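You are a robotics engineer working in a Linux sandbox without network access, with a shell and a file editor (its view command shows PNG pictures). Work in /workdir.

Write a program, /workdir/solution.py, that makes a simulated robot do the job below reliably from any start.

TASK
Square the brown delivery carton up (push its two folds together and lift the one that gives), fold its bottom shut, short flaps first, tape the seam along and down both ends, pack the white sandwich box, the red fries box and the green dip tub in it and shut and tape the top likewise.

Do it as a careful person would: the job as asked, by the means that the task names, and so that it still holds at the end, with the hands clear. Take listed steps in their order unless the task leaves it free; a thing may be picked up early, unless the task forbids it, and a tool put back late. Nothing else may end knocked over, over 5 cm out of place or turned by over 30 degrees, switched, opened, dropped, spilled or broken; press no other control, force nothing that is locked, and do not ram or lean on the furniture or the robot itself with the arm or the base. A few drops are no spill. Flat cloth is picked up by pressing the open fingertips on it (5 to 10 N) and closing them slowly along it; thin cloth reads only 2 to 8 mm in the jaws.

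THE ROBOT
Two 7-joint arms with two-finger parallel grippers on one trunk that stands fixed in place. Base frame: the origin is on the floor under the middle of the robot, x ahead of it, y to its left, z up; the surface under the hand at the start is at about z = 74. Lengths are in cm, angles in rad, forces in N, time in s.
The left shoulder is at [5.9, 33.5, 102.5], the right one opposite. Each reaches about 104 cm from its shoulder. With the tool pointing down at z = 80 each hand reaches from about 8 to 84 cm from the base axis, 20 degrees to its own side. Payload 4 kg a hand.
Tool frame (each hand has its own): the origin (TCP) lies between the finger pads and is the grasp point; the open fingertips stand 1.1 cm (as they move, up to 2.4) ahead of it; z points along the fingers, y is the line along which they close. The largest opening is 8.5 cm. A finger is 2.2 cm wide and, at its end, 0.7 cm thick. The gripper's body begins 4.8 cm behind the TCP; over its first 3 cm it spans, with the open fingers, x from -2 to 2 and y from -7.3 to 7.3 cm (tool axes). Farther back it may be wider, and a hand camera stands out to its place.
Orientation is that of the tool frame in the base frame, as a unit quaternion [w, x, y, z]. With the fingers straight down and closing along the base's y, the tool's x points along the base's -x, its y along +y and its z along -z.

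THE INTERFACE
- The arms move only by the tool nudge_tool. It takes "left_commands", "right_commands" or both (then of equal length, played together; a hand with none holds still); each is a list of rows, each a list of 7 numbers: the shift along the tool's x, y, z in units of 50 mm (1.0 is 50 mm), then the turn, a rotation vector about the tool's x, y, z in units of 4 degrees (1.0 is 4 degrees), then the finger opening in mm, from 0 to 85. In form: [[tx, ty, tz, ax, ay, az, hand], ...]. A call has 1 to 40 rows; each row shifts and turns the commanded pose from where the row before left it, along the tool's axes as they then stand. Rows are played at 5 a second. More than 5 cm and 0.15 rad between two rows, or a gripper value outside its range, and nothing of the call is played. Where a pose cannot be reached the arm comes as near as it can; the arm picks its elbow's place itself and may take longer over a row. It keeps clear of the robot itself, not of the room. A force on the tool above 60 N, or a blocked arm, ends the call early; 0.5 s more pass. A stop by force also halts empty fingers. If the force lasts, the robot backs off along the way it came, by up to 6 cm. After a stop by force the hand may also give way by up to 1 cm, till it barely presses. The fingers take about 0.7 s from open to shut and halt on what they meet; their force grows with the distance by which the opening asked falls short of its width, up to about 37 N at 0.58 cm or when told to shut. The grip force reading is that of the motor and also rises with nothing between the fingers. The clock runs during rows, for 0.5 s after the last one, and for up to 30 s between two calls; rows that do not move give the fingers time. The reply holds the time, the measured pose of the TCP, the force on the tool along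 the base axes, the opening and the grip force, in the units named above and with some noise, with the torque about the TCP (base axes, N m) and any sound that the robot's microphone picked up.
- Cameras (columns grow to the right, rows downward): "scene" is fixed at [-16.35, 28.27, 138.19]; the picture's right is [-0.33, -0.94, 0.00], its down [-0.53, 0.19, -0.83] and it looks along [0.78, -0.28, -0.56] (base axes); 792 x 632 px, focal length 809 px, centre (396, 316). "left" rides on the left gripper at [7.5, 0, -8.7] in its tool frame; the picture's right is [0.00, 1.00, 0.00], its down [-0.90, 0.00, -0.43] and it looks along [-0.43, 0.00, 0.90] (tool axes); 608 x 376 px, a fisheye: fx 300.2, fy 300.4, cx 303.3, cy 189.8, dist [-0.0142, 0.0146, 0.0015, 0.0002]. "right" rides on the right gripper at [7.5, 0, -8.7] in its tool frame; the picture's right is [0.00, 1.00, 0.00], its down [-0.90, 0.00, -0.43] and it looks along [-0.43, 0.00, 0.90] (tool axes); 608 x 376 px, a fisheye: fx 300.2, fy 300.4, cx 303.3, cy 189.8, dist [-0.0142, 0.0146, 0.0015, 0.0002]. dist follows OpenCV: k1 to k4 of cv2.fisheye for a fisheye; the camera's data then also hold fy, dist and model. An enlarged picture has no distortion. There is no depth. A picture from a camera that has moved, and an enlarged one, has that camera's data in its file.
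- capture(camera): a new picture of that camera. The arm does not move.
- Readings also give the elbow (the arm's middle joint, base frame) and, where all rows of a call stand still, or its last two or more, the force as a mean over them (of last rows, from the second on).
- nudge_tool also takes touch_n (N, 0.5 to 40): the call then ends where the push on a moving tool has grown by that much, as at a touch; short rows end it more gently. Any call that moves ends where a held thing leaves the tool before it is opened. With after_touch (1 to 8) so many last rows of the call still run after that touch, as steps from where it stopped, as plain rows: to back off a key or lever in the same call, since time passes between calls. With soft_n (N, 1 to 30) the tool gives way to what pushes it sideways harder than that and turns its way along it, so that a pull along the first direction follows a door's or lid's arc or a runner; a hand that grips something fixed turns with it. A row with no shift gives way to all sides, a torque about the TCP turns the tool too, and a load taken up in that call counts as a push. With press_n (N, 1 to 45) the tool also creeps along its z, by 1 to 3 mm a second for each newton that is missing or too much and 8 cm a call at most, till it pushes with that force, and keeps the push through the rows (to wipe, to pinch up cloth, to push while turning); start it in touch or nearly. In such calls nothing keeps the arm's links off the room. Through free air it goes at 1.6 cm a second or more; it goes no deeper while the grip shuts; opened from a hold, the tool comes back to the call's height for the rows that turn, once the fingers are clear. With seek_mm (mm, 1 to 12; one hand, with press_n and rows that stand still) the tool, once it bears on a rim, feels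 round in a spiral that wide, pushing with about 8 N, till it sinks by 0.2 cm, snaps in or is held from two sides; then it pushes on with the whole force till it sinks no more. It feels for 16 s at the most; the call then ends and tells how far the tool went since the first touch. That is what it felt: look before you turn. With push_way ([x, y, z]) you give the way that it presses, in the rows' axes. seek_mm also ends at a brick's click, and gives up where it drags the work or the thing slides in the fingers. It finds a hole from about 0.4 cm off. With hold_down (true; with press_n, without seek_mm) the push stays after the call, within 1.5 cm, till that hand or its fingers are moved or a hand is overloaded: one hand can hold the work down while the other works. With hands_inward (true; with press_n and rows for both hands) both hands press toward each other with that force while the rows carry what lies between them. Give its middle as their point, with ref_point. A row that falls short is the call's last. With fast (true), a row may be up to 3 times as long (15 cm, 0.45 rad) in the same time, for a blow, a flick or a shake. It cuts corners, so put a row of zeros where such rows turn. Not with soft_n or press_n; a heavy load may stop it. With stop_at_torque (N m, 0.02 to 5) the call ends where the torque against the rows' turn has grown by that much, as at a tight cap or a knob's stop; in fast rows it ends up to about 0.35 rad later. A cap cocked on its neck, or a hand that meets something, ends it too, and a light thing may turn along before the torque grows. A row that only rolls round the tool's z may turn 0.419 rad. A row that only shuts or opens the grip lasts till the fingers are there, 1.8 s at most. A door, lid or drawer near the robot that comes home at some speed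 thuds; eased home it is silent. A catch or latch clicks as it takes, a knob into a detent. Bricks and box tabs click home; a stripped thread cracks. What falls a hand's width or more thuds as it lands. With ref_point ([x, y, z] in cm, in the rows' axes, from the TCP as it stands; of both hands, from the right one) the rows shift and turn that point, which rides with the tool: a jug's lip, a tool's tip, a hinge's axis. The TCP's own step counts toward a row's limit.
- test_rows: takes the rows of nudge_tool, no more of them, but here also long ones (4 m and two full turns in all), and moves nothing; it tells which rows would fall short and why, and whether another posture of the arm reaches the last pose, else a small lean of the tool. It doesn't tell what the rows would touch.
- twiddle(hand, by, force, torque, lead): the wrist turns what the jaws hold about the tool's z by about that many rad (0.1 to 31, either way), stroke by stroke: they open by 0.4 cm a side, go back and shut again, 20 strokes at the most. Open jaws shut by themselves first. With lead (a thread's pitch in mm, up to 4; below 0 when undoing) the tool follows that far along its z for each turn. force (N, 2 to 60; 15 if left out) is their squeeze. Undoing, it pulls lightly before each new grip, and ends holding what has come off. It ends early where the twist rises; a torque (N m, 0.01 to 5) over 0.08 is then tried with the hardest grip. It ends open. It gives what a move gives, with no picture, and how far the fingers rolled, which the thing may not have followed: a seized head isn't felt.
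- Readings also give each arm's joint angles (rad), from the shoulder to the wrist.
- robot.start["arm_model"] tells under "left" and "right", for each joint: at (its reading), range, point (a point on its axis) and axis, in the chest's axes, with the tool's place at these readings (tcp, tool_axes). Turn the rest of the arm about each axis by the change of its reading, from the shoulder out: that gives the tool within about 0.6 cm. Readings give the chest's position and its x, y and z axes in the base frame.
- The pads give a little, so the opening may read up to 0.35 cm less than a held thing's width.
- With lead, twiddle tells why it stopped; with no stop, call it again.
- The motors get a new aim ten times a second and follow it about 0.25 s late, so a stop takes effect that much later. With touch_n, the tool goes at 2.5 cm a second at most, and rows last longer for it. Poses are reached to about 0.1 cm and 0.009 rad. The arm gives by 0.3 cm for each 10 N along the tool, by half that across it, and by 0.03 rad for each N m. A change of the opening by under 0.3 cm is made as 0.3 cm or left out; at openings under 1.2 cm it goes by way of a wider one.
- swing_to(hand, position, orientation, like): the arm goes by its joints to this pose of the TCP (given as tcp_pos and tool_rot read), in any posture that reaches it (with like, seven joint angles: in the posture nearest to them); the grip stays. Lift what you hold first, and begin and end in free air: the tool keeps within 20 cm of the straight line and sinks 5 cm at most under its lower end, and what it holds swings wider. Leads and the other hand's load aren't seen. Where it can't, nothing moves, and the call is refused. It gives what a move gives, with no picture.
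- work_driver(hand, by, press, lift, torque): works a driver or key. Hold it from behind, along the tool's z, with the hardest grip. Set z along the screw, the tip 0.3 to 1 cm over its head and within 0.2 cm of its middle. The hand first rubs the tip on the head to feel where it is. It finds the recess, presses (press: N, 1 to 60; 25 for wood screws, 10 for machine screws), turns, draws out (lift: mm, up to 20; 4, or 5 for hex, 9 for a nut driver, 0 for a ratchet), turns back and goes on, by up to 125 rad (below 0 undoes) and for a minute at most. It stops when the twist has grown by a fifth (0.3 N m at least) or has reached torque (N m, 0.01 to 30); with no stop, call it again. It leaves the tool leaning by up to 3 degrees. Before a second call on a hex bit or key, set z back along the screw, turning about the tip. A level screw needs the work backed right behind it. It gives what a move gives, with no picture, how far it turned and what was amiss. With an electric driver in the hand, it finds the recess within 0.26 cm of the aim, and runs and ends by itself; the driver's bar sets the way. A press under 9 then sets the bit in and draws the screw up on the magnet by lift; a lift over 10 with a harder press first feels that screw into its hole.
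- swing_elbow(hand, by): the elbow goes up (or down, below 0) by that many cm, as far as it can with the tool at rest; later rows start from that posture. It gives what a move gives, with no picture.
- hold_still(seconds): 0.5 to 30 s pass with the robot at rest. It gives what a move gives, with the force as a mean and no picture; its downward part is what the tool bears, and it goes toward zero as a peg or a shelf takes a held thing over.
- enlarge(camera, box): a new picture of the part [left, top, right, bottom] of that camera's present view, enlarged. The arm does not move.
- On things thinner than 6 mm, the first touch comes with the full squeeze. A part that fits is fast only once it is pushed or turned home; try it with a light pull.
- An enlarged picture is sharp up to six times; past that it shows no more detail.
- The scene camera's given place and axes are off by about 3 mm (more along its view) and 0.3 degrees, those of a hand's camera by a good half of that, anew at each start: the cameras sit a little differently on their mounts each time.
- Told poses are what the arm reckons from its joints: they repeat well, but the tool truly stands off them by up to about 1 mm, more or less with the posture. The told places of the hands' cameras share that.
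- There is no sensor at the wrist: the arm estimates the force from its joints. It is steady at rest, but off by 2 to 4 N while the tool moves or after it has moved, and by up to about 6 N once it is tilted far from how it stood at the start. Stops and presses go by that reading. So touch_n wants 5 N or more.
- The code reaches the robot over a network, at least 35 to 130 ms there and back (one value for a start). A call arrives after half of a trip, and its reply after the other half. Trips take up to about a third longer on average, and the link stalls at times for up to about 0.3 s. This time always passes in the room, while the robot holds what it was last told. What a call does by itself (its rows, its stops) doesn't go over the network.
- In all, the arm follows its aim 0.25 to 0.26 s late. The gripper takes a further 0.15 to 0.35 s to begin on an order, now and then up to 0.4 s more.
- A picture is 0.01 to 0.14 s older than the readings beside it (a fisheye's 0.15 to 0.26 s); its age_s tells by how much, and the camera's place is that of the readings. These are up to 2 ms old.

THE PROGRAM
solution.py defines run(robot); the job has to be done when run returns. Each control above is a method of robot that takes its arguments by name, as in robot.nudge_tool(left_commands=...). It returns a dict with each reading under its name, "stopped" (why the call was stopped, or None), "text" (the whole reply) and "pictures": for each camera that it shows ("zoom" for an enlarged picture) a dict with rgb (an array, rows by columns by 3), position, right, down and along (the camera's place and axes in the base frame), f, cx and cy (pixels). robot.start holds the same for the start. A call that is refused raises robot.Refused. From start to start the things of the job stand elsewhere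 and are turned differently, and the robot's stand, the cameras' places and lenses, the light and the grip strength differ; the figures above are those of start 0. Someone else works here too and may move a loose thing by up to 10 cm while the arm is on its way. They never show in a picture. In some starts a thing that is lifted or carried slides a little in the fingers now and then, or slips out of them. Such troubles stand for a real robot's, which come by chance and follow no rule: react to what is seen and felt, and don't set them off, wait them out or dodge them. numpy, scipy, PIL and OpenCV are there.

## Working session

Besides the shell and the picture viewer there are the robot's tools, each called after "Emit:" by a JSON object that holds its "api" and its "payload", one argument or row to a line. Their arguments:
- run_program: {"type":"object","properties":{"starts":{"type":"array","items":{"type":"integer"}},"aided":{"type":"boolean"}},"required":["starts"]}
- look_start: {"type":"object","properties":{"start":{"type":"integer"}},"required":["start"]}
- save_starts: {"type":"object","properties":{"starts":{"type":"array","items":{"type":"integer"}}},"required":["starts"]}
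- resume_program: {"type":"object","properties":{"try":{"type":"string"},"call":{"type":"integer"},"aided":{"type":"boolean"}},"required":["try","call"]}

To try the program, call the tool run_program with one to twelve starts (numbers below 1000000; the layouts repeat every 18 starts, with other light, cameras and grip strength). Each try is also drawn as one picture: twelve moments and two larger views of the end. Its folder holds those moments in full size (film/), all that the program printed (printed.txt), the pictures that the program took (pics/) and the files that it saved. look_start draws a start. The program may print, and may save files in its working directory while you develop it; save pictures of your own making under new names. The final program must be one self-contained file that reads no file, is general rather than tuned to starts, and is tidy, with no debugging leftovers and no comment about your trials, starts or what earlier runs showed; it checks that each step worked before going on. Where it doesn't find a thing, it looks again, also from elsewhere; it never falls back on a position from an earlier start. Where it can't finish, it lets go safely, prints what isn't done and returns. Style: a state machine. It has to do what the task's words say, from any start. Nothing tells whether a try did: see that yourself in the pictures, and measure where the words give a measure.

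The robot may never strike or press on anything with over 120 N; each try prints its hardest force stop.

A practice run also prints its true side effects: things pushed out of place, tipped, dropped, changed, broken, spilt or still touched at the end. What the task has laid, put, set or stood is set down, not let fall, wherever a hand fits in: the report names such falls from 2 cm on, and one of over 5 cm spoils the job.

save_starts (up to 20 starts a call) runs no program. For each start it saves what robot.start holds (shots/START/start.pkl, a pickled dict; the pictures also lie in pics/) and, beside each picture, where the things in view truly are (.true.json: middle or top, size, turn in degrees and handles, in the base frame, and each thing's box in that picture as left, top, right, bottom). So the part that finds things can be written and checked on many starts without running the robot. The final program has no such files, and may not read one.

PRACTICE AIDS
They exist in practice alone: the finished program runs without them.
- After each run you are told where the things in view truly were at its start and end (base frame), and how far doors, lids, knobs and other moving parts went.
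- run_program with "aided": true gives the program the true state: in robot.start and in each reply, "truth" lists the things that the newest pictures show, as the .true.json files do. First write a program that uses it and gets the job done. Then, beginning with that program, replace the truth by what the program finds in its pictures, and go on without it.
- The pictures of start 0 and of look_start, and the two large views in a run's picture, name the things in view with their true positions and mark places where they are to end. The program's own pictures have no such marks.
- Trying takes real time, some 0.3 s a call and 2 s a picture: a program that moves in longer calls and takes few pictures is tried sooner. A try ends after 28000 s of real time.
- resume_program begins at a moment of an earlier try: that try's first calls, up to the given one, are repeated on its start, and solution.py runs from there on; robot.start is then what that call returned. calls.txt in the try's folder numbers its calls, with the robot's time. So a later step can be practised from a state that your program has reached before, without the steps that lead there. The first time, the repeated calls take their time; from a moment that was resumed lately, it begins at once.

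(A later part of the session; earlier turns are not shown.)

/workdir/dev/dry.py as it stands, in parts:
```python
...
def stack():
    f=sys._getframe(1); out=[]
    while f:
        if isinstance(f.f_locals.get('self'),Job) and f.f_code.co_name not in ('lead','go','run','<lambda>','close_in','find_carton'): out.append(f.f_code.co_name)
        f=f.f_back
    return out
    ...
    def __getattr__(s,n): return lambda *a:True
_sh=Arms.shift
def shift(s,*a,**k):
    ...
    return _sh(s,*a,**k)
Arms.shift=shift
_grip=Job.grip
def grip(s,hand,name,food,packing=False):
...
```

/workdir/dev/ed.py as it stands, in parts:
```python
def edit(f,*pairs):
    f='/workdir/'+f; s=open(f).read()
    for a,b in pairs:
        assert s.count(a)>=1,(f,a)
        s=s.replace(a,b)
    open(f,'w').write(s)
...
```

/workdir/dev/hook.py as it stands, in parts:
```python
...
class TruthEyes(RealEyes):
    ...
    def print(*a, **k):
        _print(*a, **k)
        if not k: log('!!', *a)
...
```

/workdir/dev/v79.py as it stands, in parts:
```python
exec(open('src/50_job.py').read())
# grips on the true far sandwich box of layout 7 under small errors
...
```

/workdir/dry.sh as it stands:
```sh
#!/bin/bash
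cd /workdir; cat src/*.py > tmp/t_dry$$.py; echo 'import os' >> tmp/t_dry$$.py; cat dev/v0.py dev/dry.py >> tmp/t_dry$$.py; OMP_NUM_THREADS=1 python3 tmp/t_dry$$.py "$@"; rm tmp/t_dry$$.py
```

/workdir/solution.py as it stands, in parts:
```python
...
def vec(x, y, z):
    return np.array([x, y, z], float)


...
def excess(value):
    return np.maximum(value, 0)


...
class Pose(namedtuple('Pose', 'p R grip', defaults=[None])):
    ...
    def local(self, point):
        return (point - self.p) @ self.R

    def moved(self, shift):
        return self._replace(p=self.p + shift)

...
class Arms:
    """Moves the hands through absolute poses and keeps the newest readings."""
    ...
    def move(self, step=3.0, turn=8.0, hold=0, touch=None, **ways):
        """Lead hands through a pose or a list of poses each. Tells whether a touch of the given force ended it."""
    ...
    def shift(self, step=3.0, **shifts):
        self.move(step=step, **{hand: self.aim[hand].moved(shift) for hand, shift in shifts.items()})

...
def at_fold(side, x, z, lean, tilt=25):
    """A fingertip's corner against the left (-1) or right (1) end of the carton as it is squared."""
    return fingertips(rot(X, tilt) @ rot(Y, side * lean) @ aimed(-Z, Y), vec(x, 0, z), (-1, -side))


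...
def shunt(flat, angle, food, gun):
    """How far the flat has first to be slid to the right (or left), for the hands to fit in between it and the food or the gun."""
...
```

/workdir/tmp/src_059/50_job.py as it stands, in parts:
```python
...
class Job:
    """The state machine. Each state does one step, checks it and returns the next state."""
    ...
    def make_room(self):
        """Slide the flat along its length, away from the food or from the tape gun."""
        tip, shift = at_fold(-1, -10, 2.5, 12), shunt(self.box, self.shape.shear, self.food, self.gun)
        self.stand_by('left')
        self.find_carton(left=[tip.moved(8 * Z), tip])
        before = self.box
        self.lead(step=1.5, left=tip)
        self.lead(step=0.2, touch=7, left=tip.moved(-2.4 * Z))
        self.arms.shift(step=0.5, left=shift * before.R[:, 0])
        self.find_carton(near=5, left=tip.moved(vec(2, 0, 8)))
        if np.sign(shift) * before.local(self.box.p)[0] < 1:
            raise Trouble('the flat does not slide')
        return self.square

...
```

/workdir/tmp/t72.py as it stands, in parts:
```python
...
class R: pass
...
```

```bash
cd /workdir && head -32 runs/059_start353/calls.txt | tr '\n' ';' && echo && head -32 runs/059_start345/calls.txt | tr '\n' ';' && echo && grep -n "def shift" -A8 src/20_arms.py && grep -n "def move" -A48 src/20_arms.py && cat build.sh && python tmp/ends.py 059
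```

```text
1 0.1 s capture;2 0.4 s capture;3 0.7 s capture;4 13.6 s swing_to;5 18.5 s swing_to;6 19.7 s nudge_tool;7 24.4 s swing_to;8 28.7 s swing_to;9 30.6 s nudge_tool;10 30.7 s capture;11 31.0 s capture;12 31.2 s capture;13 33.4 s nudge_tool;14 36.2 s nudge_tool;15 38.2 s nudge_tool;16 42.8 s nudge_tool;17 42.9 s capture;18 43.2 s capture;19 43.4 s capture;20 45.6 s nudge_tool;21 47.4 s nudge_tool;22 48.8 s nudge_tool;23 50.5 s nudge_tool;24 51.9 s nudge_tool;25 51.9 s capture;26 52.2 s capture;27 52.4 s capture;28 58.1 s nudge_tool;29 61.5 s nudge_tool;30 61.6 s capture;31 61.9 s capture;32 62.1 s capture;
1 0.1 s capture;2 0.3 s capture;3 0.4 s capture;4 16.3 s swing_to;5 17.5 s nudge_tool;6 22.0 s swing_to;7 26.3 s swing_to;8 28.7 s nudge_tool;9 28.7 s capture;10 29.0 s capture;11 29.2 s capture;12 31.5 s nudge_tool;13 34.2 s nudge_tool;14 36.1 s nudge_tool;15 40.7 s nudge_tool;16 40.8 s capture;17 41.0 s capture;18 41.2 s capture;19 49.2 s nudge_tool;20 49.2 s capture;21 49.5 s capture;22 49.6 s capture;23 57.8 s nudge_tool;24 61.2 s nudge_tool;25 61.2 s capture;26 61.5 s capture;27 61.7 s capture;28 63.9 s nudge_tool;29 66.5 s nudge_tool;30 68.5 s nudge_tool;31 73.1 s nudge_tool;32 73.2 s capture;
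200:    def shift(self, step=3.0, **shifts):
201-        self.move(step=step, **{hand: self.aim[hand].moved(shift) for hand, shift in shifts.items()})
202-
203-    def set_fingers(self, hand, opening):
204-        self.move(hold=3, **{hand: self.aim[hand].opened(opening)})
205-
206-    def grasp(self, hand, width, squeeze):
207-        """Shut the fingers on a thing of about that width, by some mm more than it lets them. Tells if it is there."""
208-        for _ in range(5):
179:    def move(self, step=3.0, turn=8.0, hold=0, touch=None, **ways):
180-        """Lead hands through a pose or a list of poses each. Tells whether a touch of the given force ended it."""
181-        rows = in_steps(self.aim, {hand: listed(way) for hand, way in ways.items()}, step, turn)
182-        rows += rows[-1:] * hold
183-        self.heard = ''
184-        while rows:
185-            if any(self.aim[hand].gap(goal)[0] > 4.9 or self.aim[hand].gap(goal)[1] > 8.5 for hand, goal in rows[0].items()):
186-                rows[:1] = in_steps(self.aim, {hand: [goal] for hand, goal in rows[0].items()}, step, turn)
187-            played, stop = self._play(rows[:40], **({'touch_n': touch} if touch else {}))
188-            if stop and 'as was asked' in stop:
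189-                return True
190-            if stop and 'left the tool' not in stop:
191-                raise Trouble(f'an arm was stopped: {stop}')
192-            self._check_loads(stop)
193-            for hand, goal in rows[played - 1].items():
194-                distance, angle = self.aim[hand].gap(goal)
195-                if not stop and (distance > 1.5 or angle > 6):
196-                    raise OutOfReach(f'the {hand} arm does not get there')
197-            rows = rows[played:]
198-        return False
199-
200-    def shift(self, step=3.0, **shifts):
201-        self.move(step=step, **{hand: self.aim[hand].moved(shift) for hand, shift in shifts.items()})
202-
203-    def set_fingers(self, hand, opening):
204-        self.move(hold=3, **{hand: self.aim[hand].opened(opening)})
205-
206-    def grasp(self, hand, width, squeeze):
207-        """Shut the fingers on a thing of about that width, by some mm more than it lets them. Tells if it is there."""
208-        for _ in range(5):
209-            self.set_fingers(hand, max(0, 10 * width - squeeze))
210-            width = self.width(hand)
211-            if self.gripping(hand):
212-                return True
213-        return False
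214-
215-    def gripping(self, hand):
216-        return self.width(hand) > max(1.0, self.aim[hand].grip / 10 + 0.2)
217-
218-    def travel(self, **ways):
219-        """Go through free air to the first pose of each way, into a posture that suits the rest of it."""
220-        arcs, swings = {}, {}
221-        for hand, way in ways.items():
222-            way, linkage, now = listed(way), self.linkage[hand], self.joints(hand)
223-            arc = self._arc(hand, way[0])
224-            strain = linkage.strain(now[None], self._dense(hand, self.aim[hand], arc + way[1:]))[0]
225-            posture, least = linkage.best_posture(now, self._dense(hand, way[0], way)) if strain > 0.5 else (None, 0)
226-            if strain < least + (3 if self.carrying[hand] else 0.7):
227-                arcs[hand] = arc
#!/bin/bash
# build.sh            -> final solution.py
# build.sh stub|log [extra.py] [025_start4:123 ...] [stop=inspect,pack] -> with dev hook (resumable at these state entries)
cd /workdir
python3 - "$@" <<'P'
import sys,glob,json,pickle
a=sys.argv[1:]
parts=[open(f).read().rstrip('\n') for f in sorted(glob.glob('src/*.py'))]
s='\n\n\n'.join(parts)+'\n'
if a:
    am=pickle.load(open('shots/0/start.pkl','rb'))['arm_model']; res={}
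    for x in a[1:]:
        if ':' in x:
            run,n=x.split(':'); T={l.split()[0]:float(l.split()[1]) for l in open(f'runs/{run}/calls.txt') if l[0].isdigit()}
            res[T[n]]=json.load(open(f'runs/{run}/states.json'))[n]
    stop=[y for x in a if x.startswith('stop=') for y in x[5:].split(',')]
    s+=f"STUB={a[0]=='stub'}\nRESUME={res}\nSTOP_AT={stop}\nARM_MODEL={am}\n"+open('dev/hook.py').read()
    for f in a[1:]:
        if f.endswith('.py'): s+=open(f).read()
open('solution.py','w').write(s); compile(s,'solution.py','exec'); print(len(s.splitlines()),'lines')
P
```

View /workdir/runs/059_start353/film.png

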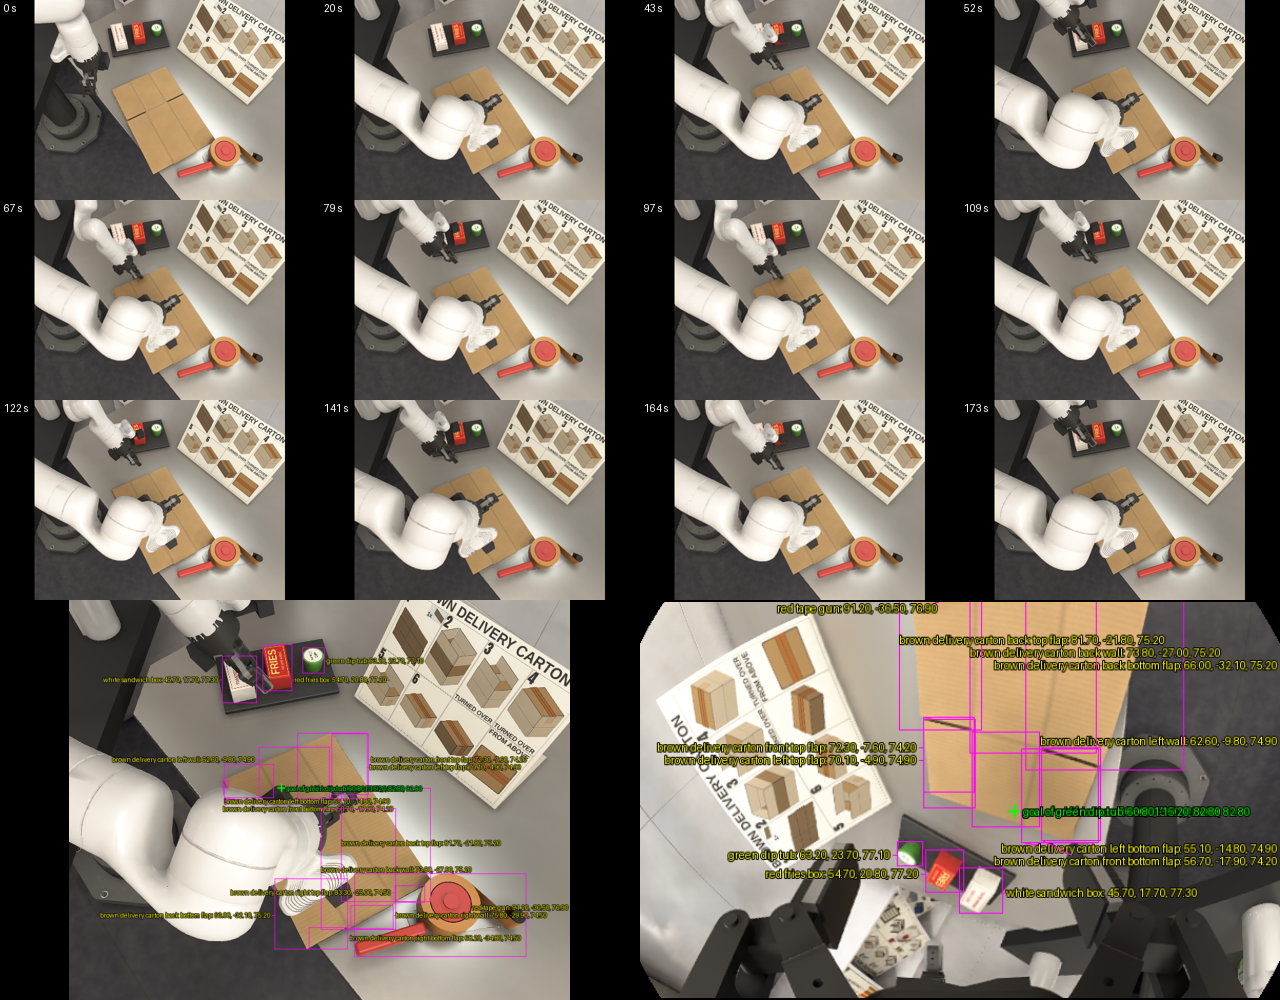

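View /workdir/tmp/m.png

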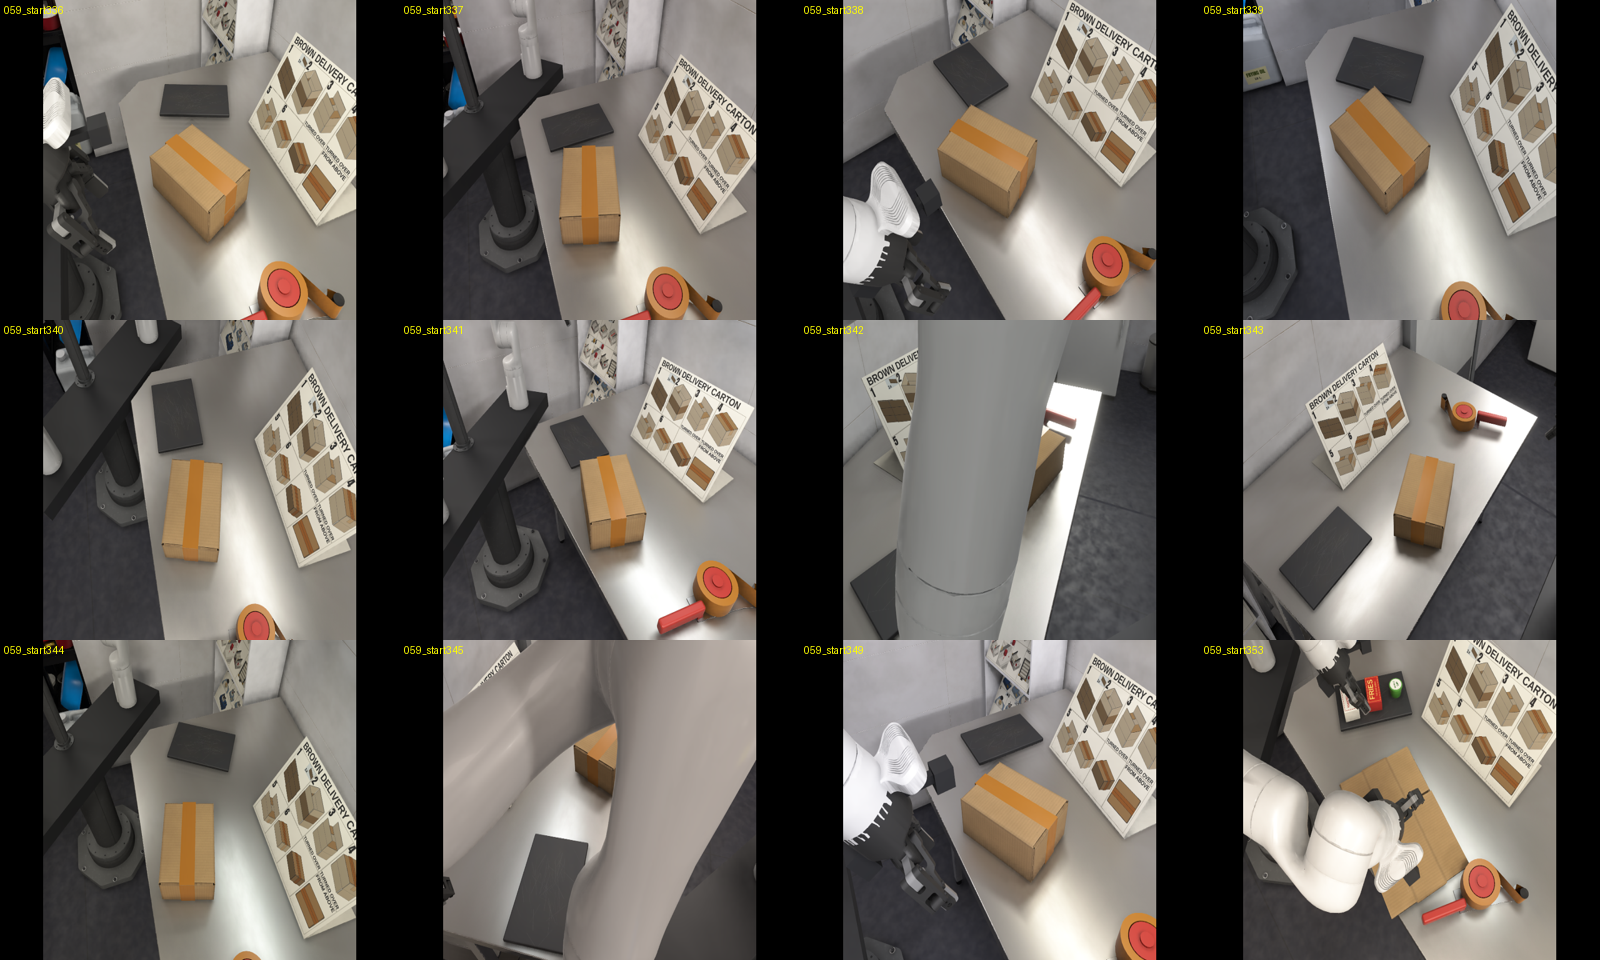

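```bash
cd /workdir && python3 - <<'EOF'
import sys; sys.path.insert(0,'dev')
from ed import edit
edit('src/50_job.py',
('''        tip, shift = at_fold(-1, -10, 2.5, 12), shunt(self.box, self.shape.shear, self.food, self.gun)
''','''        shift = shunt(self.box, self.shape.shear, self.food, self.gun)
        tip = at_fold(-1, -10 + excess(-shift), 2.5, 12)
'''),
('''        self.arms.shift(step=0.5, left=shift * before.R[:, 0])
''','''        pressed = self.arms.aim['left'].moved(-0.25 * Z)
        self.arms.move(step=0.5, left=[pressed, pressed.moved(shift * before.R[:, 0])])
'''),
('''left=tip.moved(vec(2, 0, 8)))''','''left=tip.moved(vec(0.6 * shift, 0, 8)))'''))
EOF
./build.sh && cp solution.py tmp/solution_061.py && cat >> solution.py <<'EOF'


_mr = Job.make_room
def make_room(self):
    b = self.box
    try:
        return _mr(self)
    finally:
        print('slid', b.local(self.box.p).round(1), round(self.box.yaw - b.yaw, 1))
Job.make_room = make_room
def turn(self):
    print('squared')
Job.turn = turn
Job.draw_in = turn
EOF
```

```text
2133 lines
```

Emit:
{"api": "run_program", "payload": {
  "starts": [353,335,345],
  "aided": true
}}

```text
start 353: the program ran to its end; ended at 111 s after 52 calls; force stops 0; side effects: none; picture: runs/060_start353/film.png
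truly, at the start (base frame, cm): brown delivery carton middle [64.5, -12.7, 74.2], turned -57.0 degrees; white sandwich box middle [45.7, 17.7, 77.3], turned 111.0 degrees; brown delivery carton inside top [60.7, -15.2, 82.8], turned -57.0 degrees; red fries box middle [54.7, 20.8, 77.2], turned 106.0 degrees; green dip tub middle [63.2, 23.7, 77.1], turned 109.0 degrees; brown delivery carton left bottom flap middle [55.0, -14.7, 74.9], turned to 0.0 degrees (shut 90.0, open 0.0); brown delivery carton front bottom flap middle [56.6, -17.9, 74.2], turned to 0.0 degrees (shut 90.0, open 0.0); black order board middle [54.2, 20.6, 74.6], turned 109.0 degrees; brown delivery carton left wall middle [62.5, -9.8, 74.9], turned to 2.0 degrees (shut 90.0, open 0.0); brown delivery carton back bottom flap middle [66.0, -32.1, 75.2], turned to 0.0 degrees (shut 90.0, open 0.0); brown delivery carton right bottom flap middle [68.2, -34.8, 74.5], turned to -0.0 degrees (shut 90.0, open 0.0); brown delivery carton back wall middle [73.8, -26.9, 75.2], turned to 178.0 degrees (shut 90.0, open 0.0); brown delivery carton left top flap middle [70.0, -4.9, 74.9], turned to 0.0 degrees (shut 90.0, open 0.0); brown delivery carton front top flap middle [72.3, -7.6, 74.2], turned to 0.0 degrees (shut 90.0, open 0.0); brown delivery carton right wall middle [75.7, -29.9, 74.5], turned to 2.0 degrees (shut 90.0, open 0.0); brown delivery carton back top flap middle [81.6, -21.8, 75.2], turned to 0.0 degrees (shut 90.0, open 0.0)
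truly, at the end (base frame, cm): brown delivery carton middle [69.2, -20.1, 74.2], turned -58.0 degrees; white sandwich box middle [45.7, 17.7, 77.3], turned 111.0 degrees; red fries box middle [54.7, 20.8, 77.2], turned 106.0 degrees; green dip tub middle [63.2, 23.7, 77.1], turned 109.0 degrees; brown delivery carton left wall middle [62.5, -9.4, 82.8], turned to 93.1 degrees (shut 90.0, open 0.0); brown delivery carton back bottom flap middle [60.8, -24.3, 91.5], turned to 0.0 degrees (shut 90.0, open 0.0); brown delivery carton right bottom flap middle [67.9, -34.8, 82.8], turned to -0.0 degrees (shut 90.0, open 0.0); brown delivery carton left bottom flap middle [54.9, -14.2, 82.8], turned to 0.0 degrees (shut 90.0, open 0.0); brown delivery carton back wall middle [68.7, -19.3, 91.5], turned to 86.9 degrees (shut 90.0, open 0.0); brown delivery carton right wall middle [75.5, -30.0, 82.9], turned to 93.1 degrees (shut 90.0, open 0.0); brown delivery carton left top flap middle [70.1, -4.6, 82.8], turned to 0.0 degrees (shut 90.0, open 0.0); brown delivery carton right top flap middle [83.1, -25.1, 82.8], turned to -0.0 degrees (shut 90.0, open 0.0); brown delivery carton back top flap middle [76.6, -14.2, 91.5], turned to 0.0 degrees (shut 90.0, open 0.0); brown delivery carton front bottom flap middle [61.3, -25.1, 74.2], turned to 0.1 degrees (shut 90.0, open 0.0); black order board middle [54.2, 20.6, 74.6], turned 109.0 degrees; red tape gun middle [91.2, -36.5, 76.9], turned 22.0 degrees
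truly, parts that move: brown delivery carton left bottom flap turns from 90 (shut) to 0 (open) degrees: 0 at the start, 0 to 0 on the way, 0 at the end; brown delivery carton front bottom flap turns from 90 (shut) to 0 (open) degrees: 0 at the start, 0 to 0.1 on the way, 0.1 at the end; brown delivery carton left wall turns from 90 (shut) to 0 (open) degrees: 2 at the start, 2 to 135 on the way, 93.1 at the end; brown delivery carton back bottom flap turns from 90 (shut) to 0 (open) degrees: 0 at the start, 0 to 0 on the way, 0 at the end; brown delivery carton right bottom flap turns from 90 (shut) to 0 (open) degrees: -0 at the start, -0 to -0 on the way, -0 at the end; brown delivery carton back wall turns from 90 (shut) to 0 (open) degrees: 178 at the start, 45 to 178 on the way, 86.9 at the end; brown delivery carton left top flap turns from 90 (shut) to 0 (open) degrees: 0 at the start, 0 to 0 on the way, 0 at the end; brown delivery carton front top flap turns from 90 (shut) to 0 (open) degrees: 0 at the start, 0 to 0 on the way, 0 at the end
slid [-1.7 -0.2  0. ] 0.0
slid [-2. -0.  0.] 0.0
squared

start 335: the program ran to its end; ended at 114 s after 51 calls; force stops 0; side effects: none; picture: runs/060_start335/film.png
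truly, at the start (base frame, cm): brown delivery carton middle [64.5, -12.7, 74.2], turned -57.0 degrees; white sandwich box middle [45.7, 17.7, 77.3], turned 111.0 degrees; brown delivery carton inside top [60.7, -15.2, 82.8], turned -57.0 degrees; red fries box middle [54.7, 20.8, 77.2], turned 106.0 degrees; green dip tub middle [63.2, 23.7, 77.1], turned 109.0 degrees; brown delivery carton left bottom flap middle [55.0, -14.7, 74.9], turned to 0.0 degrees (shut 90.0, open 0.0); brown delivery carton front bottom flap middle [56.6, -17.9, 74.2], turned to 0.0 degrees (shut 90.0, open 0.0); brown delivery carton left wall middle [62.5, -9.8, 74.9], turned to 2.0 degrees (shut 90.0, open 0.0); brown delivery carton back bottom flap middle [66.0, -32.1, 75.2], turned to 0.0 degrees (shut 90.0, open 0.0); brown delivery carton right bottom flap middle [68.2, -34.8, 74.5], turned to -0.0 degrees (shut 90.0, open 0.0); brown delivery carton back wall middle [73.8, -26.9, 75.2], turned to 178.0 degrees (shut 90.0, open 0.0); brown delivery carton left top flap middle [70.0, -4.9, 74.9], turned to 0.0 degrees (shut 90.0, open 0.0); black order board middle [54.2, 20.6, 74.6], turned 109.0 degrees; brown delivery carton front top flap middle [72.3, -7.6, 74.2], turned to 0.0 degrees (shut 90.0, open 0.0); brown delivery carton right wall middle [75.7, -29.9, 74.5], turned to 2.0 degrees (shut 90.0, open 0.0); brown delivery carton back top flap middle [81.6, -21.8, 75.2], turned to 0.0 degrees (shut 90.0, open 0.0)
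truly, at the end (base frame, cm): brown delivery carton middle [69.0, -19.7, 74.2], turned -57.0 degrees; white sandwich box middle [45.7, 17.7, 77.3], turned 111.0 degrees; red fries box middle [54.7, 20.8, 77.2], turned 106.0 degrees; green dip tub middle [63.2, 23.7, 77.1], turned 109.0 degrees; brown delivery carton left wall middle [62.1, -9.1, 82.8], turned to 93.2 degrees (shut 90.0, open 0.0); brown delivery carton back bottom flap middle [60.6, -24.0, 91.5], turned to 0.0 degrees (shut 90.0, open 0.0); brown delivery carton right bottom flap middle [67.8, -34.4, 82.8], turned to -0.0 degrees (shut 90.0, open 0.0); brown delivery carton left bottom flap middle [54.5, -14.0, 82.8], turned to 0.0 degrees (shut 90.0, open 0.0); brown delivery carton back wall middle [68.5, -18.9, 91.5], turned to 86.8 degrees (shut 90.0, open 0.0); brown delivery carton right wall middle [75.4, -29.5, 82.9], turned to 93.2 degrees (shut 90.0, open 0.0); brown delivery carton left top flap middle [69.6, -4.2, 82.8], turned to 0.0 degrees (shut 90.0, open 0.0); brown delivery carton right top flap middle [82.9, -24.6, 82.8], turned to -0.0 degrees (shut 90.0, open 0.0); brown delivery carton back top flap middle [76.3, -13.8, 91.5], turned to 0.0 degrees (shut 90.0, open 0.0); brown delivery carton front bottom flap middle [61.1, -24.8, 74.2], turned to 0.1 degrees (shut 90.0, open 0.0); black order board middle [54.2, 20.6, 74.6], turned 109.0 degrees; red tape gun middle [91.2, -36.5, 76.9], turned 22.0 degrees
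truly, parts that move: brown delivery carton left bottom flap turns from 90 (shut) to 0 (open) degrees: 0 at the start, 0 to 0 on the way, 0 at the end; brown delivery carton front bottom flap turns from 90 (shut) to 0 (open) degrees: 0 at the start, 0 to 0.1 on the way, 0.1 at the end; brown delivery carton left wall turns from 90 (shut) to 0 (open) degrees: 2 at the start, 2 to 135 on the way, 93.2 at the end; brown delivery carton back bottom flap turns from 90 (shut) to 0 (open) degrees: 0 at the start, 0 to 0 on the way, 0 at the end; brown delivery carton right bottom flap turns from 90 (shut) to 0 (open) degrees: -0 at the start, -0 to -0 on the way, -0 at the end; brown delivery carton back wall turns from 90 (shut) to 0 (open) degrees: 178 at the start, 45 to 178 on the way, 86.8 at the end; brown delivery carton left top flap turns from 90 (shut) to 0 (open) degrees: 0 at the start, 0 to 0 on the way, 0 at the end; brown delivery carton front top flap turns from 90 (shut) to 0 (open) degrees: 0 at the start, 0 to 0 on the way, 0 at the end
slid [-2.5 -0.1  0. ] 0.5
slid [-2. -0.  0.] 0.0
squared

start 345: the program ran to its end; ended at 95 s after 39 calls; force stops 0; side effects: none; picture: runs/060_start345/film.png
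truly, at the start (base frame, cm): brown delivery carton middle [60.7, 1.3, 74.2], turned -44.0 degrees; white sandwich box middle [46.4, 18.7, 77.3], turned -130.0 degrees; brown delivery carton inside top [57.6, -1.9, 82.8], turned -44.0 degrees; red fries box middle [39.4, 25.1, 77.2], turned -135.0 degrees; green dip tub middle [32.7, 31.1, 77.1], turned -132.0 degrees; black order board middle [39.7, 24.7, 74.6], turned -132.0 degrees; brown delivery carton left bottom flap middle [51.9, -2.7, 74.9], turned to 0.0 degrees (shut 90.0, open 0.0); brown delivery carton front bottom flap middle [54.2, -5.4, 74.2], turned to 0.0 degrees (shut 90.0, open 0.0); brown delivery carton left top flap middle [64.5, 10.2, 74.9], turned to 0.0 degrees (shut 90.0, open 0.0); brown delivery carton left wall middle [58.2, 3.8, 74.9], turned to 2.0 degrees (shut 90.0, open 0.0); brown delivery carton front top flap middle [67.3, 8.0, 74.2], turned to 0.0 degrees (shut 90.0, open 0.0); brown delivery carton back bottom flap middle [66.3, -17.3, 75.2], turned to 0.0 degrees (shut 90.0, open 0.0); brown delivery carton back wall middle [72.9, -10.6, 75.2], turned to 178.0 degrees (shut 90.0, open 0.0)
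truly, at the end (base frame, cm): brown delivery carton middle [73.8, -11.4, 74.2], turned -45.0 degrees; white sandwich box middle [46.4, 18.7, 77.3], turned -130.0 degrees; red fries box middle [39.4, 25.1, 77.2], turned -135.0 degrees; green dip tub middle [32.7, 31.1, 77.1], turned -132.0 degrees; brown delivery carton back bottom flap middle [66.5, -17.4, 91.5], turned to 0.0 degrees (shut 90.0, open 0.0); brown delivery carton left wall middle [64.8, -2.5, 82.8], turned to 93.1 degrees (shut 90.0, open 0.0); brown delivery carton back wall middle [73.1, -10.8, 91.5], turned to 86.9 degrees (shut 90.0, open 0.0); brown delivery carton left bottom flap middle [58.4, -8.9, 82.8], turned to -0.0 degrees (shut 90.0, open 0.0); brown delivery carton right bottom flap middle [75.7, -26.1, 82.8], turned to -0.0 degrees (shut 90.0, open 0.0); brown delivery carton left top flap middle [71.1, 3.9, 82.8], turned to -0.0 degrees (shut 90.0, open 0.0); brown delivery carton right wall middle [82.0, -19.7, 82.9], turned to 93.1 degrees (shut 90.0, open 0.0); brown delivery carton back top flap middle [79.7, -4.1, 91.5], turned to 0.0 degrees (shut 90.0, open 0.0); brown delivery carton front bottom flap middle [67.1, -18.1, 74.2], turned to 0.1 degrees (shut 90.0, open 0.0); brown delivery carton right top flap middle [88.4, -13.3, 82.8], turned to -0.0 degrees (shut 90.0, open 0.0); black order board middle [39.7, 24.7, 74.6], turned -132.0 degrees; brown delivery carton front top flap middle [80.4, -4.8, 74.2], turned to 0.1 degrees (shut 90.0, open 0.0)
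truly, parts that move: brown delivery carton left bottom flap turns from 90 (shut) to 0 (open) degrees: 0 at the start, 0 to 0 on the way, -0 at the end; brown delivery carton front bottom flap turns from 90 (shut) to 0 (open) degrees: 0 at the start, 0 to 0.1 on the way, 0.1 at the end; brown delivery carton left top flap turns from 90 (shut) to 0 (open) degrees: 0 at the start, 0 to 0 on the way, -0 at the end; brown delivery carton left wall turns from 90 (shut) to 0 (open) degrees: 2 at the start, 2 to 135 on the way, 93.1 at the end; brown delivery carton front top flap turns from 90 (shut) to 0 (open) degrees: 0 at the start, 0 to 0.1 on the way, 0.1 at the end; brown delivery carton back bottom flap turns from 90 (shut) to 0 (open) degrees: 0 at the start, 0 to 0 on the way, 0 at the end; brown delivery carton back wall turns from 90 (shut) to 0 (open) degrees: 178 at the start, 45 to 178 on the way, 86.9 at the end; brown delivery carton back top flap turns from 90 (shut) to 0 (open) degrees: 0 at the start, 0 to 0 on the way, 0 at the end
slid [ 2.7 -0.2  0. ] 0.0
squared
```

```bash
cd /workdir && ./build.sh
```

```text
2133 lines
```

```bash
cd /workdir && cmp solution.py tmp/solution_061.py && for d in runs/059_* runs/060_* runs/058_* runs/057_*; do echo "$d $(stat -c %y $d/pics/000_scene.png | cut -c12-19) $(stat -c %y $d/calls.txt | cut -c12-19) $(stat -c %y $d/film.png | cut -c12-19) $(tail -1 $d/calls.txt)"; done
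```

```text
runs/059_start336 00:00:00 00:00:00 00:00:00 435 956.2 s nudge_tool
runs/059_start337 00:00:00 00:00:00 00:00:00 432 910.1 s nudge_tool
runs/059_start338 00:00:00 00:00:00 00:00:00 512 1142.5 s nudge_tool
runs/059_start339 00:00:00 00:00:00 00:00:00 484 1018.8 s nudge_tool
runs/059_start340 00:00:00 00:00:00 00:00:00 443 940.9 s nudge_tool
runs/059_start341 00:00:00 00:00:00 00:00:00 417 881.7 s nudge_tool
runs/059_start342 00:00:00 00:00:00 00:00:00 421 916.1 s nudge_tool
runs/059_start343 00:00:00 00:00:00 00:00:00 463 1001.5 s nudge_tool
runs/059_start344 00:00:00 00:00:00 00:00:00 432 915.2 s nudge_tool
runs/059_start345 00:00:00 00:00:00 00:00:00 465 963.5 s nudge_tool
runs/059_start349 00:00:00 00:00:00 00:00:00 468 993.5 s nudge_tool
runs/059_start353 00:00:00 00:00:00 00:00:00 104 172.5 s nudge_tool
runs/060_start335 00:00:00 00:00:00 00:00:00 51 114.0 s capture
runs/060_start345 00:00:00 00:00:00 00:00:00 39 94.9 s capture
runs/060_start353 00:00:00 00:00:00 00:00:00 52 111.4 s capture
runs/058_start324 00:00:00 00:00:00 00:00:00 422 853.4 s nudge_tool
runs/058_start325 00:00:00 00:00:00 00:00:00 460 975.1 s nudge_tool
runs/058_start326 00:00:00 00:00:00 00:00:00 439 930.8 s nudge_tool
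runs/058_start327 00:00:00 00:00:00 00:00:00 467 984.3 s nudge_tool
runs/058_start328 00:00:00 00:00:00 00:00:00 420 876.3 s nudge_tool
runs/058_start329 00:00:00 00:00:00 00:00:00 420 889.8 s nudge_tool
runs/058_start330 00:00:00 00:00:00 00:00:00 498 1045.0 s nudge_tool
runs/058_start331 00:00:00 00:00:00 00:00:00 299 681.0 s nudge_tool
runs/058_start332 00:00:00 00:00:00 00:00:00 423 903.8 s nudge_tool
runs/058_start333 00:00:00 00:00:00 00:00:00 513 1061.7 s nudge_tool
runs/058_start334 00:00:00 00:00:00 00:00:00 415 875.5 s nudge_tool
runs/058_start335 00:00:00 00:00:00 00:00:00 205 430.9 s nudge_tool
runs/057_start321  00:00:00 00:00:00 251 565.7 s capturestat: cannot statx 'runs/057_start321/pics/000_scene.png': No such file or directory
```

```bash
cd /workdir && (./dry.sh 11 16 > tmp/a.txt 2>&1 & ./dry.sh 3 7 > tmp/b.txt 2>&1; wait); cut -c1-140 tmp/a.txt tmp/b.txt; diff tmp/solution_059.py solution.py; tail -6 solution.py; grep -nE "truth|open\(|STUB|RESUME|print\(" solution.py; grep -nE "^(import|from) " solution.py; awk 'length>150' solution.py | wc -l
python3 - <<'EOF'
import glob
from PIL import Image
W=Image.new('RGB',(1216,752))
for r,s in enumerate((342,345)):
    for c,h in enumerate(('left','right')):
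        W.paste(Image.open(sorted(glob.glob(f'runs/059_start{s}/pics/*_{h}.png'))[-1]).convert('RGB'),(608*c,376*r))
W.save('tmp/m.png')
EOF
```

```text
== 11 make_room: the flat does not slide
make_room: the flat does not slide
make_room: the flat does not slide
make_room: the flat does not slide
make_room: the flat does not slide
Not done: squaring the carton, taping its bottom, packing it, taping its top
  145s swings 3 18s cpu 4 
== 16 make_room: the flat does not slide
make_room: the flat does not slide
make_room: the flat does not slide
make_room: the flat does not slide
make_room: the flat does not slide
Not done: squaring the carton, taping its bottom, packing it, taping its top
  146s swings 4 19s cpu 4 
== 3 make_room: the flat does not slide
make_room: the flat does not slide
make_room: the flat does not slide
make_room: the flat does not slide
make_room: the flat does not slide
Not done: squaring the carton, taping its bottom, packing it, taping its top
  150s swings 4 23s cpu 4 make_room l CAB 2.0
== 7  up [38. -9. 12.] 2.8 up [36. -8. 12.] 1.9The carton is packed and taped.
  847s swings 49 177s cpu 26 square l strain 0.2; square l sing 0.1; watch<check_square l swingrisk 1.7; tape r sing 0.2; return_gun r lim 0
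     LADEN SWING ['set_down', 'return_gun'] right tape gun [-0.8  0.8 -0.3  1.9 -2.9  0.4  0.1] -> [-0.4  0.8  0.4  1.9 -2.2  0.5 -0.8]
1600c1600,1601
<         tip, shift = at_fold(-1, -10, 2.5, 12), shunt(self.box, self.shape.shear, self.food, self.gun)
---
>         shift = shunt(self.box, self.shape.shear, self.food, self.gun)
>         tip = at_fold(-1, -10 + excess(-shift), 2.5, 12)
1606,1607c1607,1609
<         self.arms.shift(step=0.5, left=shift * before.R[:, 0])
<         self.find_carton(near=5, left=tip.moved(vec(2, 0, 8)))
---
>         pressed = self.arms.aim['left'].moved(-0.25 * Z)
>         self.arms.move(step=0.5, left=[pressed, pressed.moved(shift * before.R[:, 0])])
>         self.find_carton(near=5, left=tip.moved(vec(0.6 * shift, 0, 8)))
        self.put_back()


def run(robot):
    job = Job(robot)
    job.run(job.survey)
1176:def footprint(half_x, half_y):
1231:            return np.min([self.room(at(point)) for point in middle + footprint(half_x, half_y)], 0)
1253:        best = max(self.SPOTS, key=lambda spot: min(self.room(box.point(spot + footprint(2.8, 6.8))).min(), 4) - 0.02 * abs(spot[1]))
1263:            corners = place.point(footprint(HALF_LENGTH, HALF_WIDTH))
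1423:                print(f'{state.__name__}: {trouble}')
1437:            print(f'back_off: {more}')
2059:            return grip('right', True) or self.bench.room(self.bench.spot(box).point(footprint(6.8, 2.8))).min() > 0 and any(map(grip, HANDS))
2121:        print('The carton is packed and taped.')
2127:        print('Not done: ' + (', '.join(step for step, done in steps.items() if not done) or 'tidying up'))
6:import re
7:from collections import Counter, namedtuple
8:from functools import lru_cache
9:from itertools import count, product
11:import cv2
12:import numpy as np
13:from scipy.spatial.transform import Rotation
0
```

View /workdir/tmp/m.png

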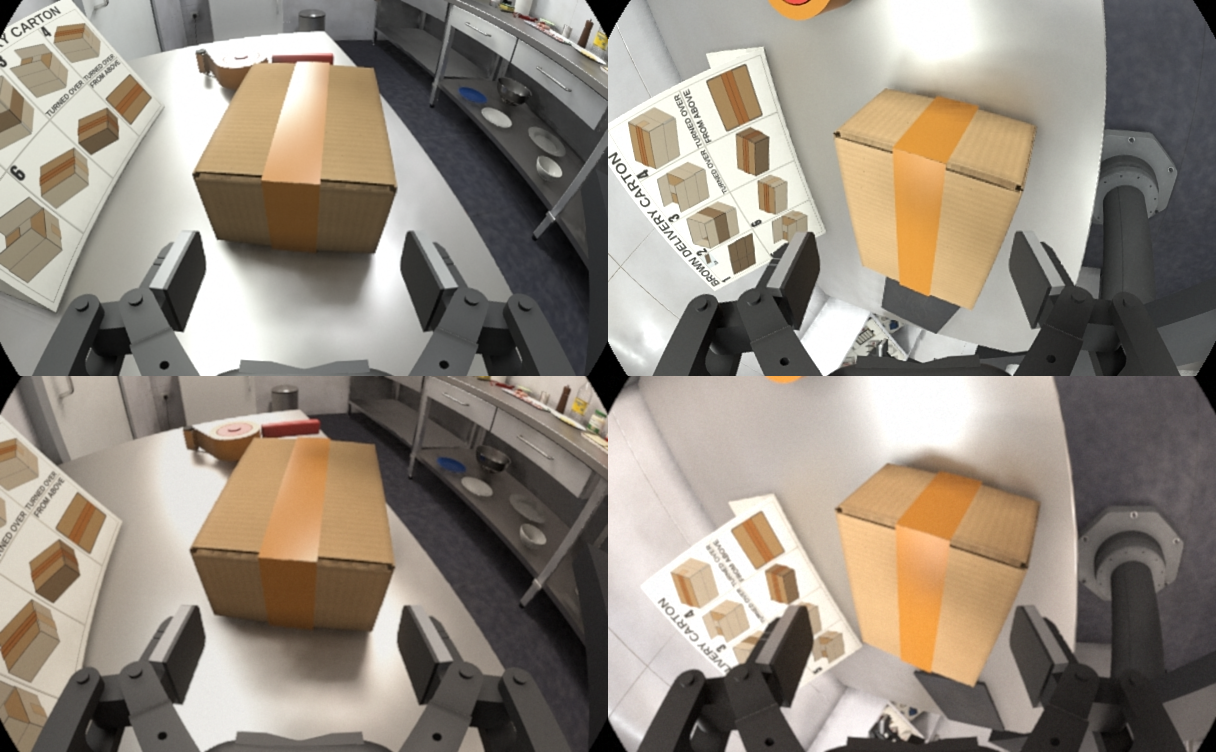

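```bash
cd /workdir && python3 - <<'EOF'
s=open('dev/dry.py').read()
a=s.index("_sh=Arms.shift"); b=s.index("Arms.shift=shift\n")+len("Arms.shift=shift\n")
s=s[:a]+"""_mv=Arms.move
def mv(s,*a,**k):
    if stack()[:1]==['make_room'] and k.get('step')==.5: s.robot.job.dragged=k['left'][1].p-k['left'][0].p
    return _mv(s,*a,**k)
Arms.move=mv
"""+s[b:]
open('dev/dry.py','w').write(s)
EOF
(./dry.sh 11 16 > tmp/a.txt 2>&1 & ./dry.sh 3 > tmp/b.txt 2>&1; wait); cut -c1-150 tmp/a.txt tmp/b.txt; cmp solution.py tmp/solution_061.py && python3 -c "import solution; print(solution.run)"
```

```text
== 11  shunt -3.5 up [36.  7. 12.] 1.5 up [36.  4. 12.] 2.2The carton is packed and taped.
  746s swings 37 128s cpu 30 fold_long l lim 0.1; set_down<return_gun r risk 18.1
== 16  shunt 3.5 draw 19.0 12 up [35.  7. 12.] 1.2 up [36.  5. 12.] 2.0The carton is packed and taped.
  790s swings 39 139s cpu 28 set_down<return_gun r risk 18.1; stand_by<pick l CAB 0.7
== 3  shunt 3.5 draw 18.0 8 up [37.  6. 12.] 2.0 up [36. -0. 12.] 1.8The carton is packed and taped.
  794s swings 41 141s cpu 30 make_room l CAB 2.0; fold_long l lim 0.1; set_down<return_gun r risk 18.1
<function run at 0x7f16ba75e5c0>
```

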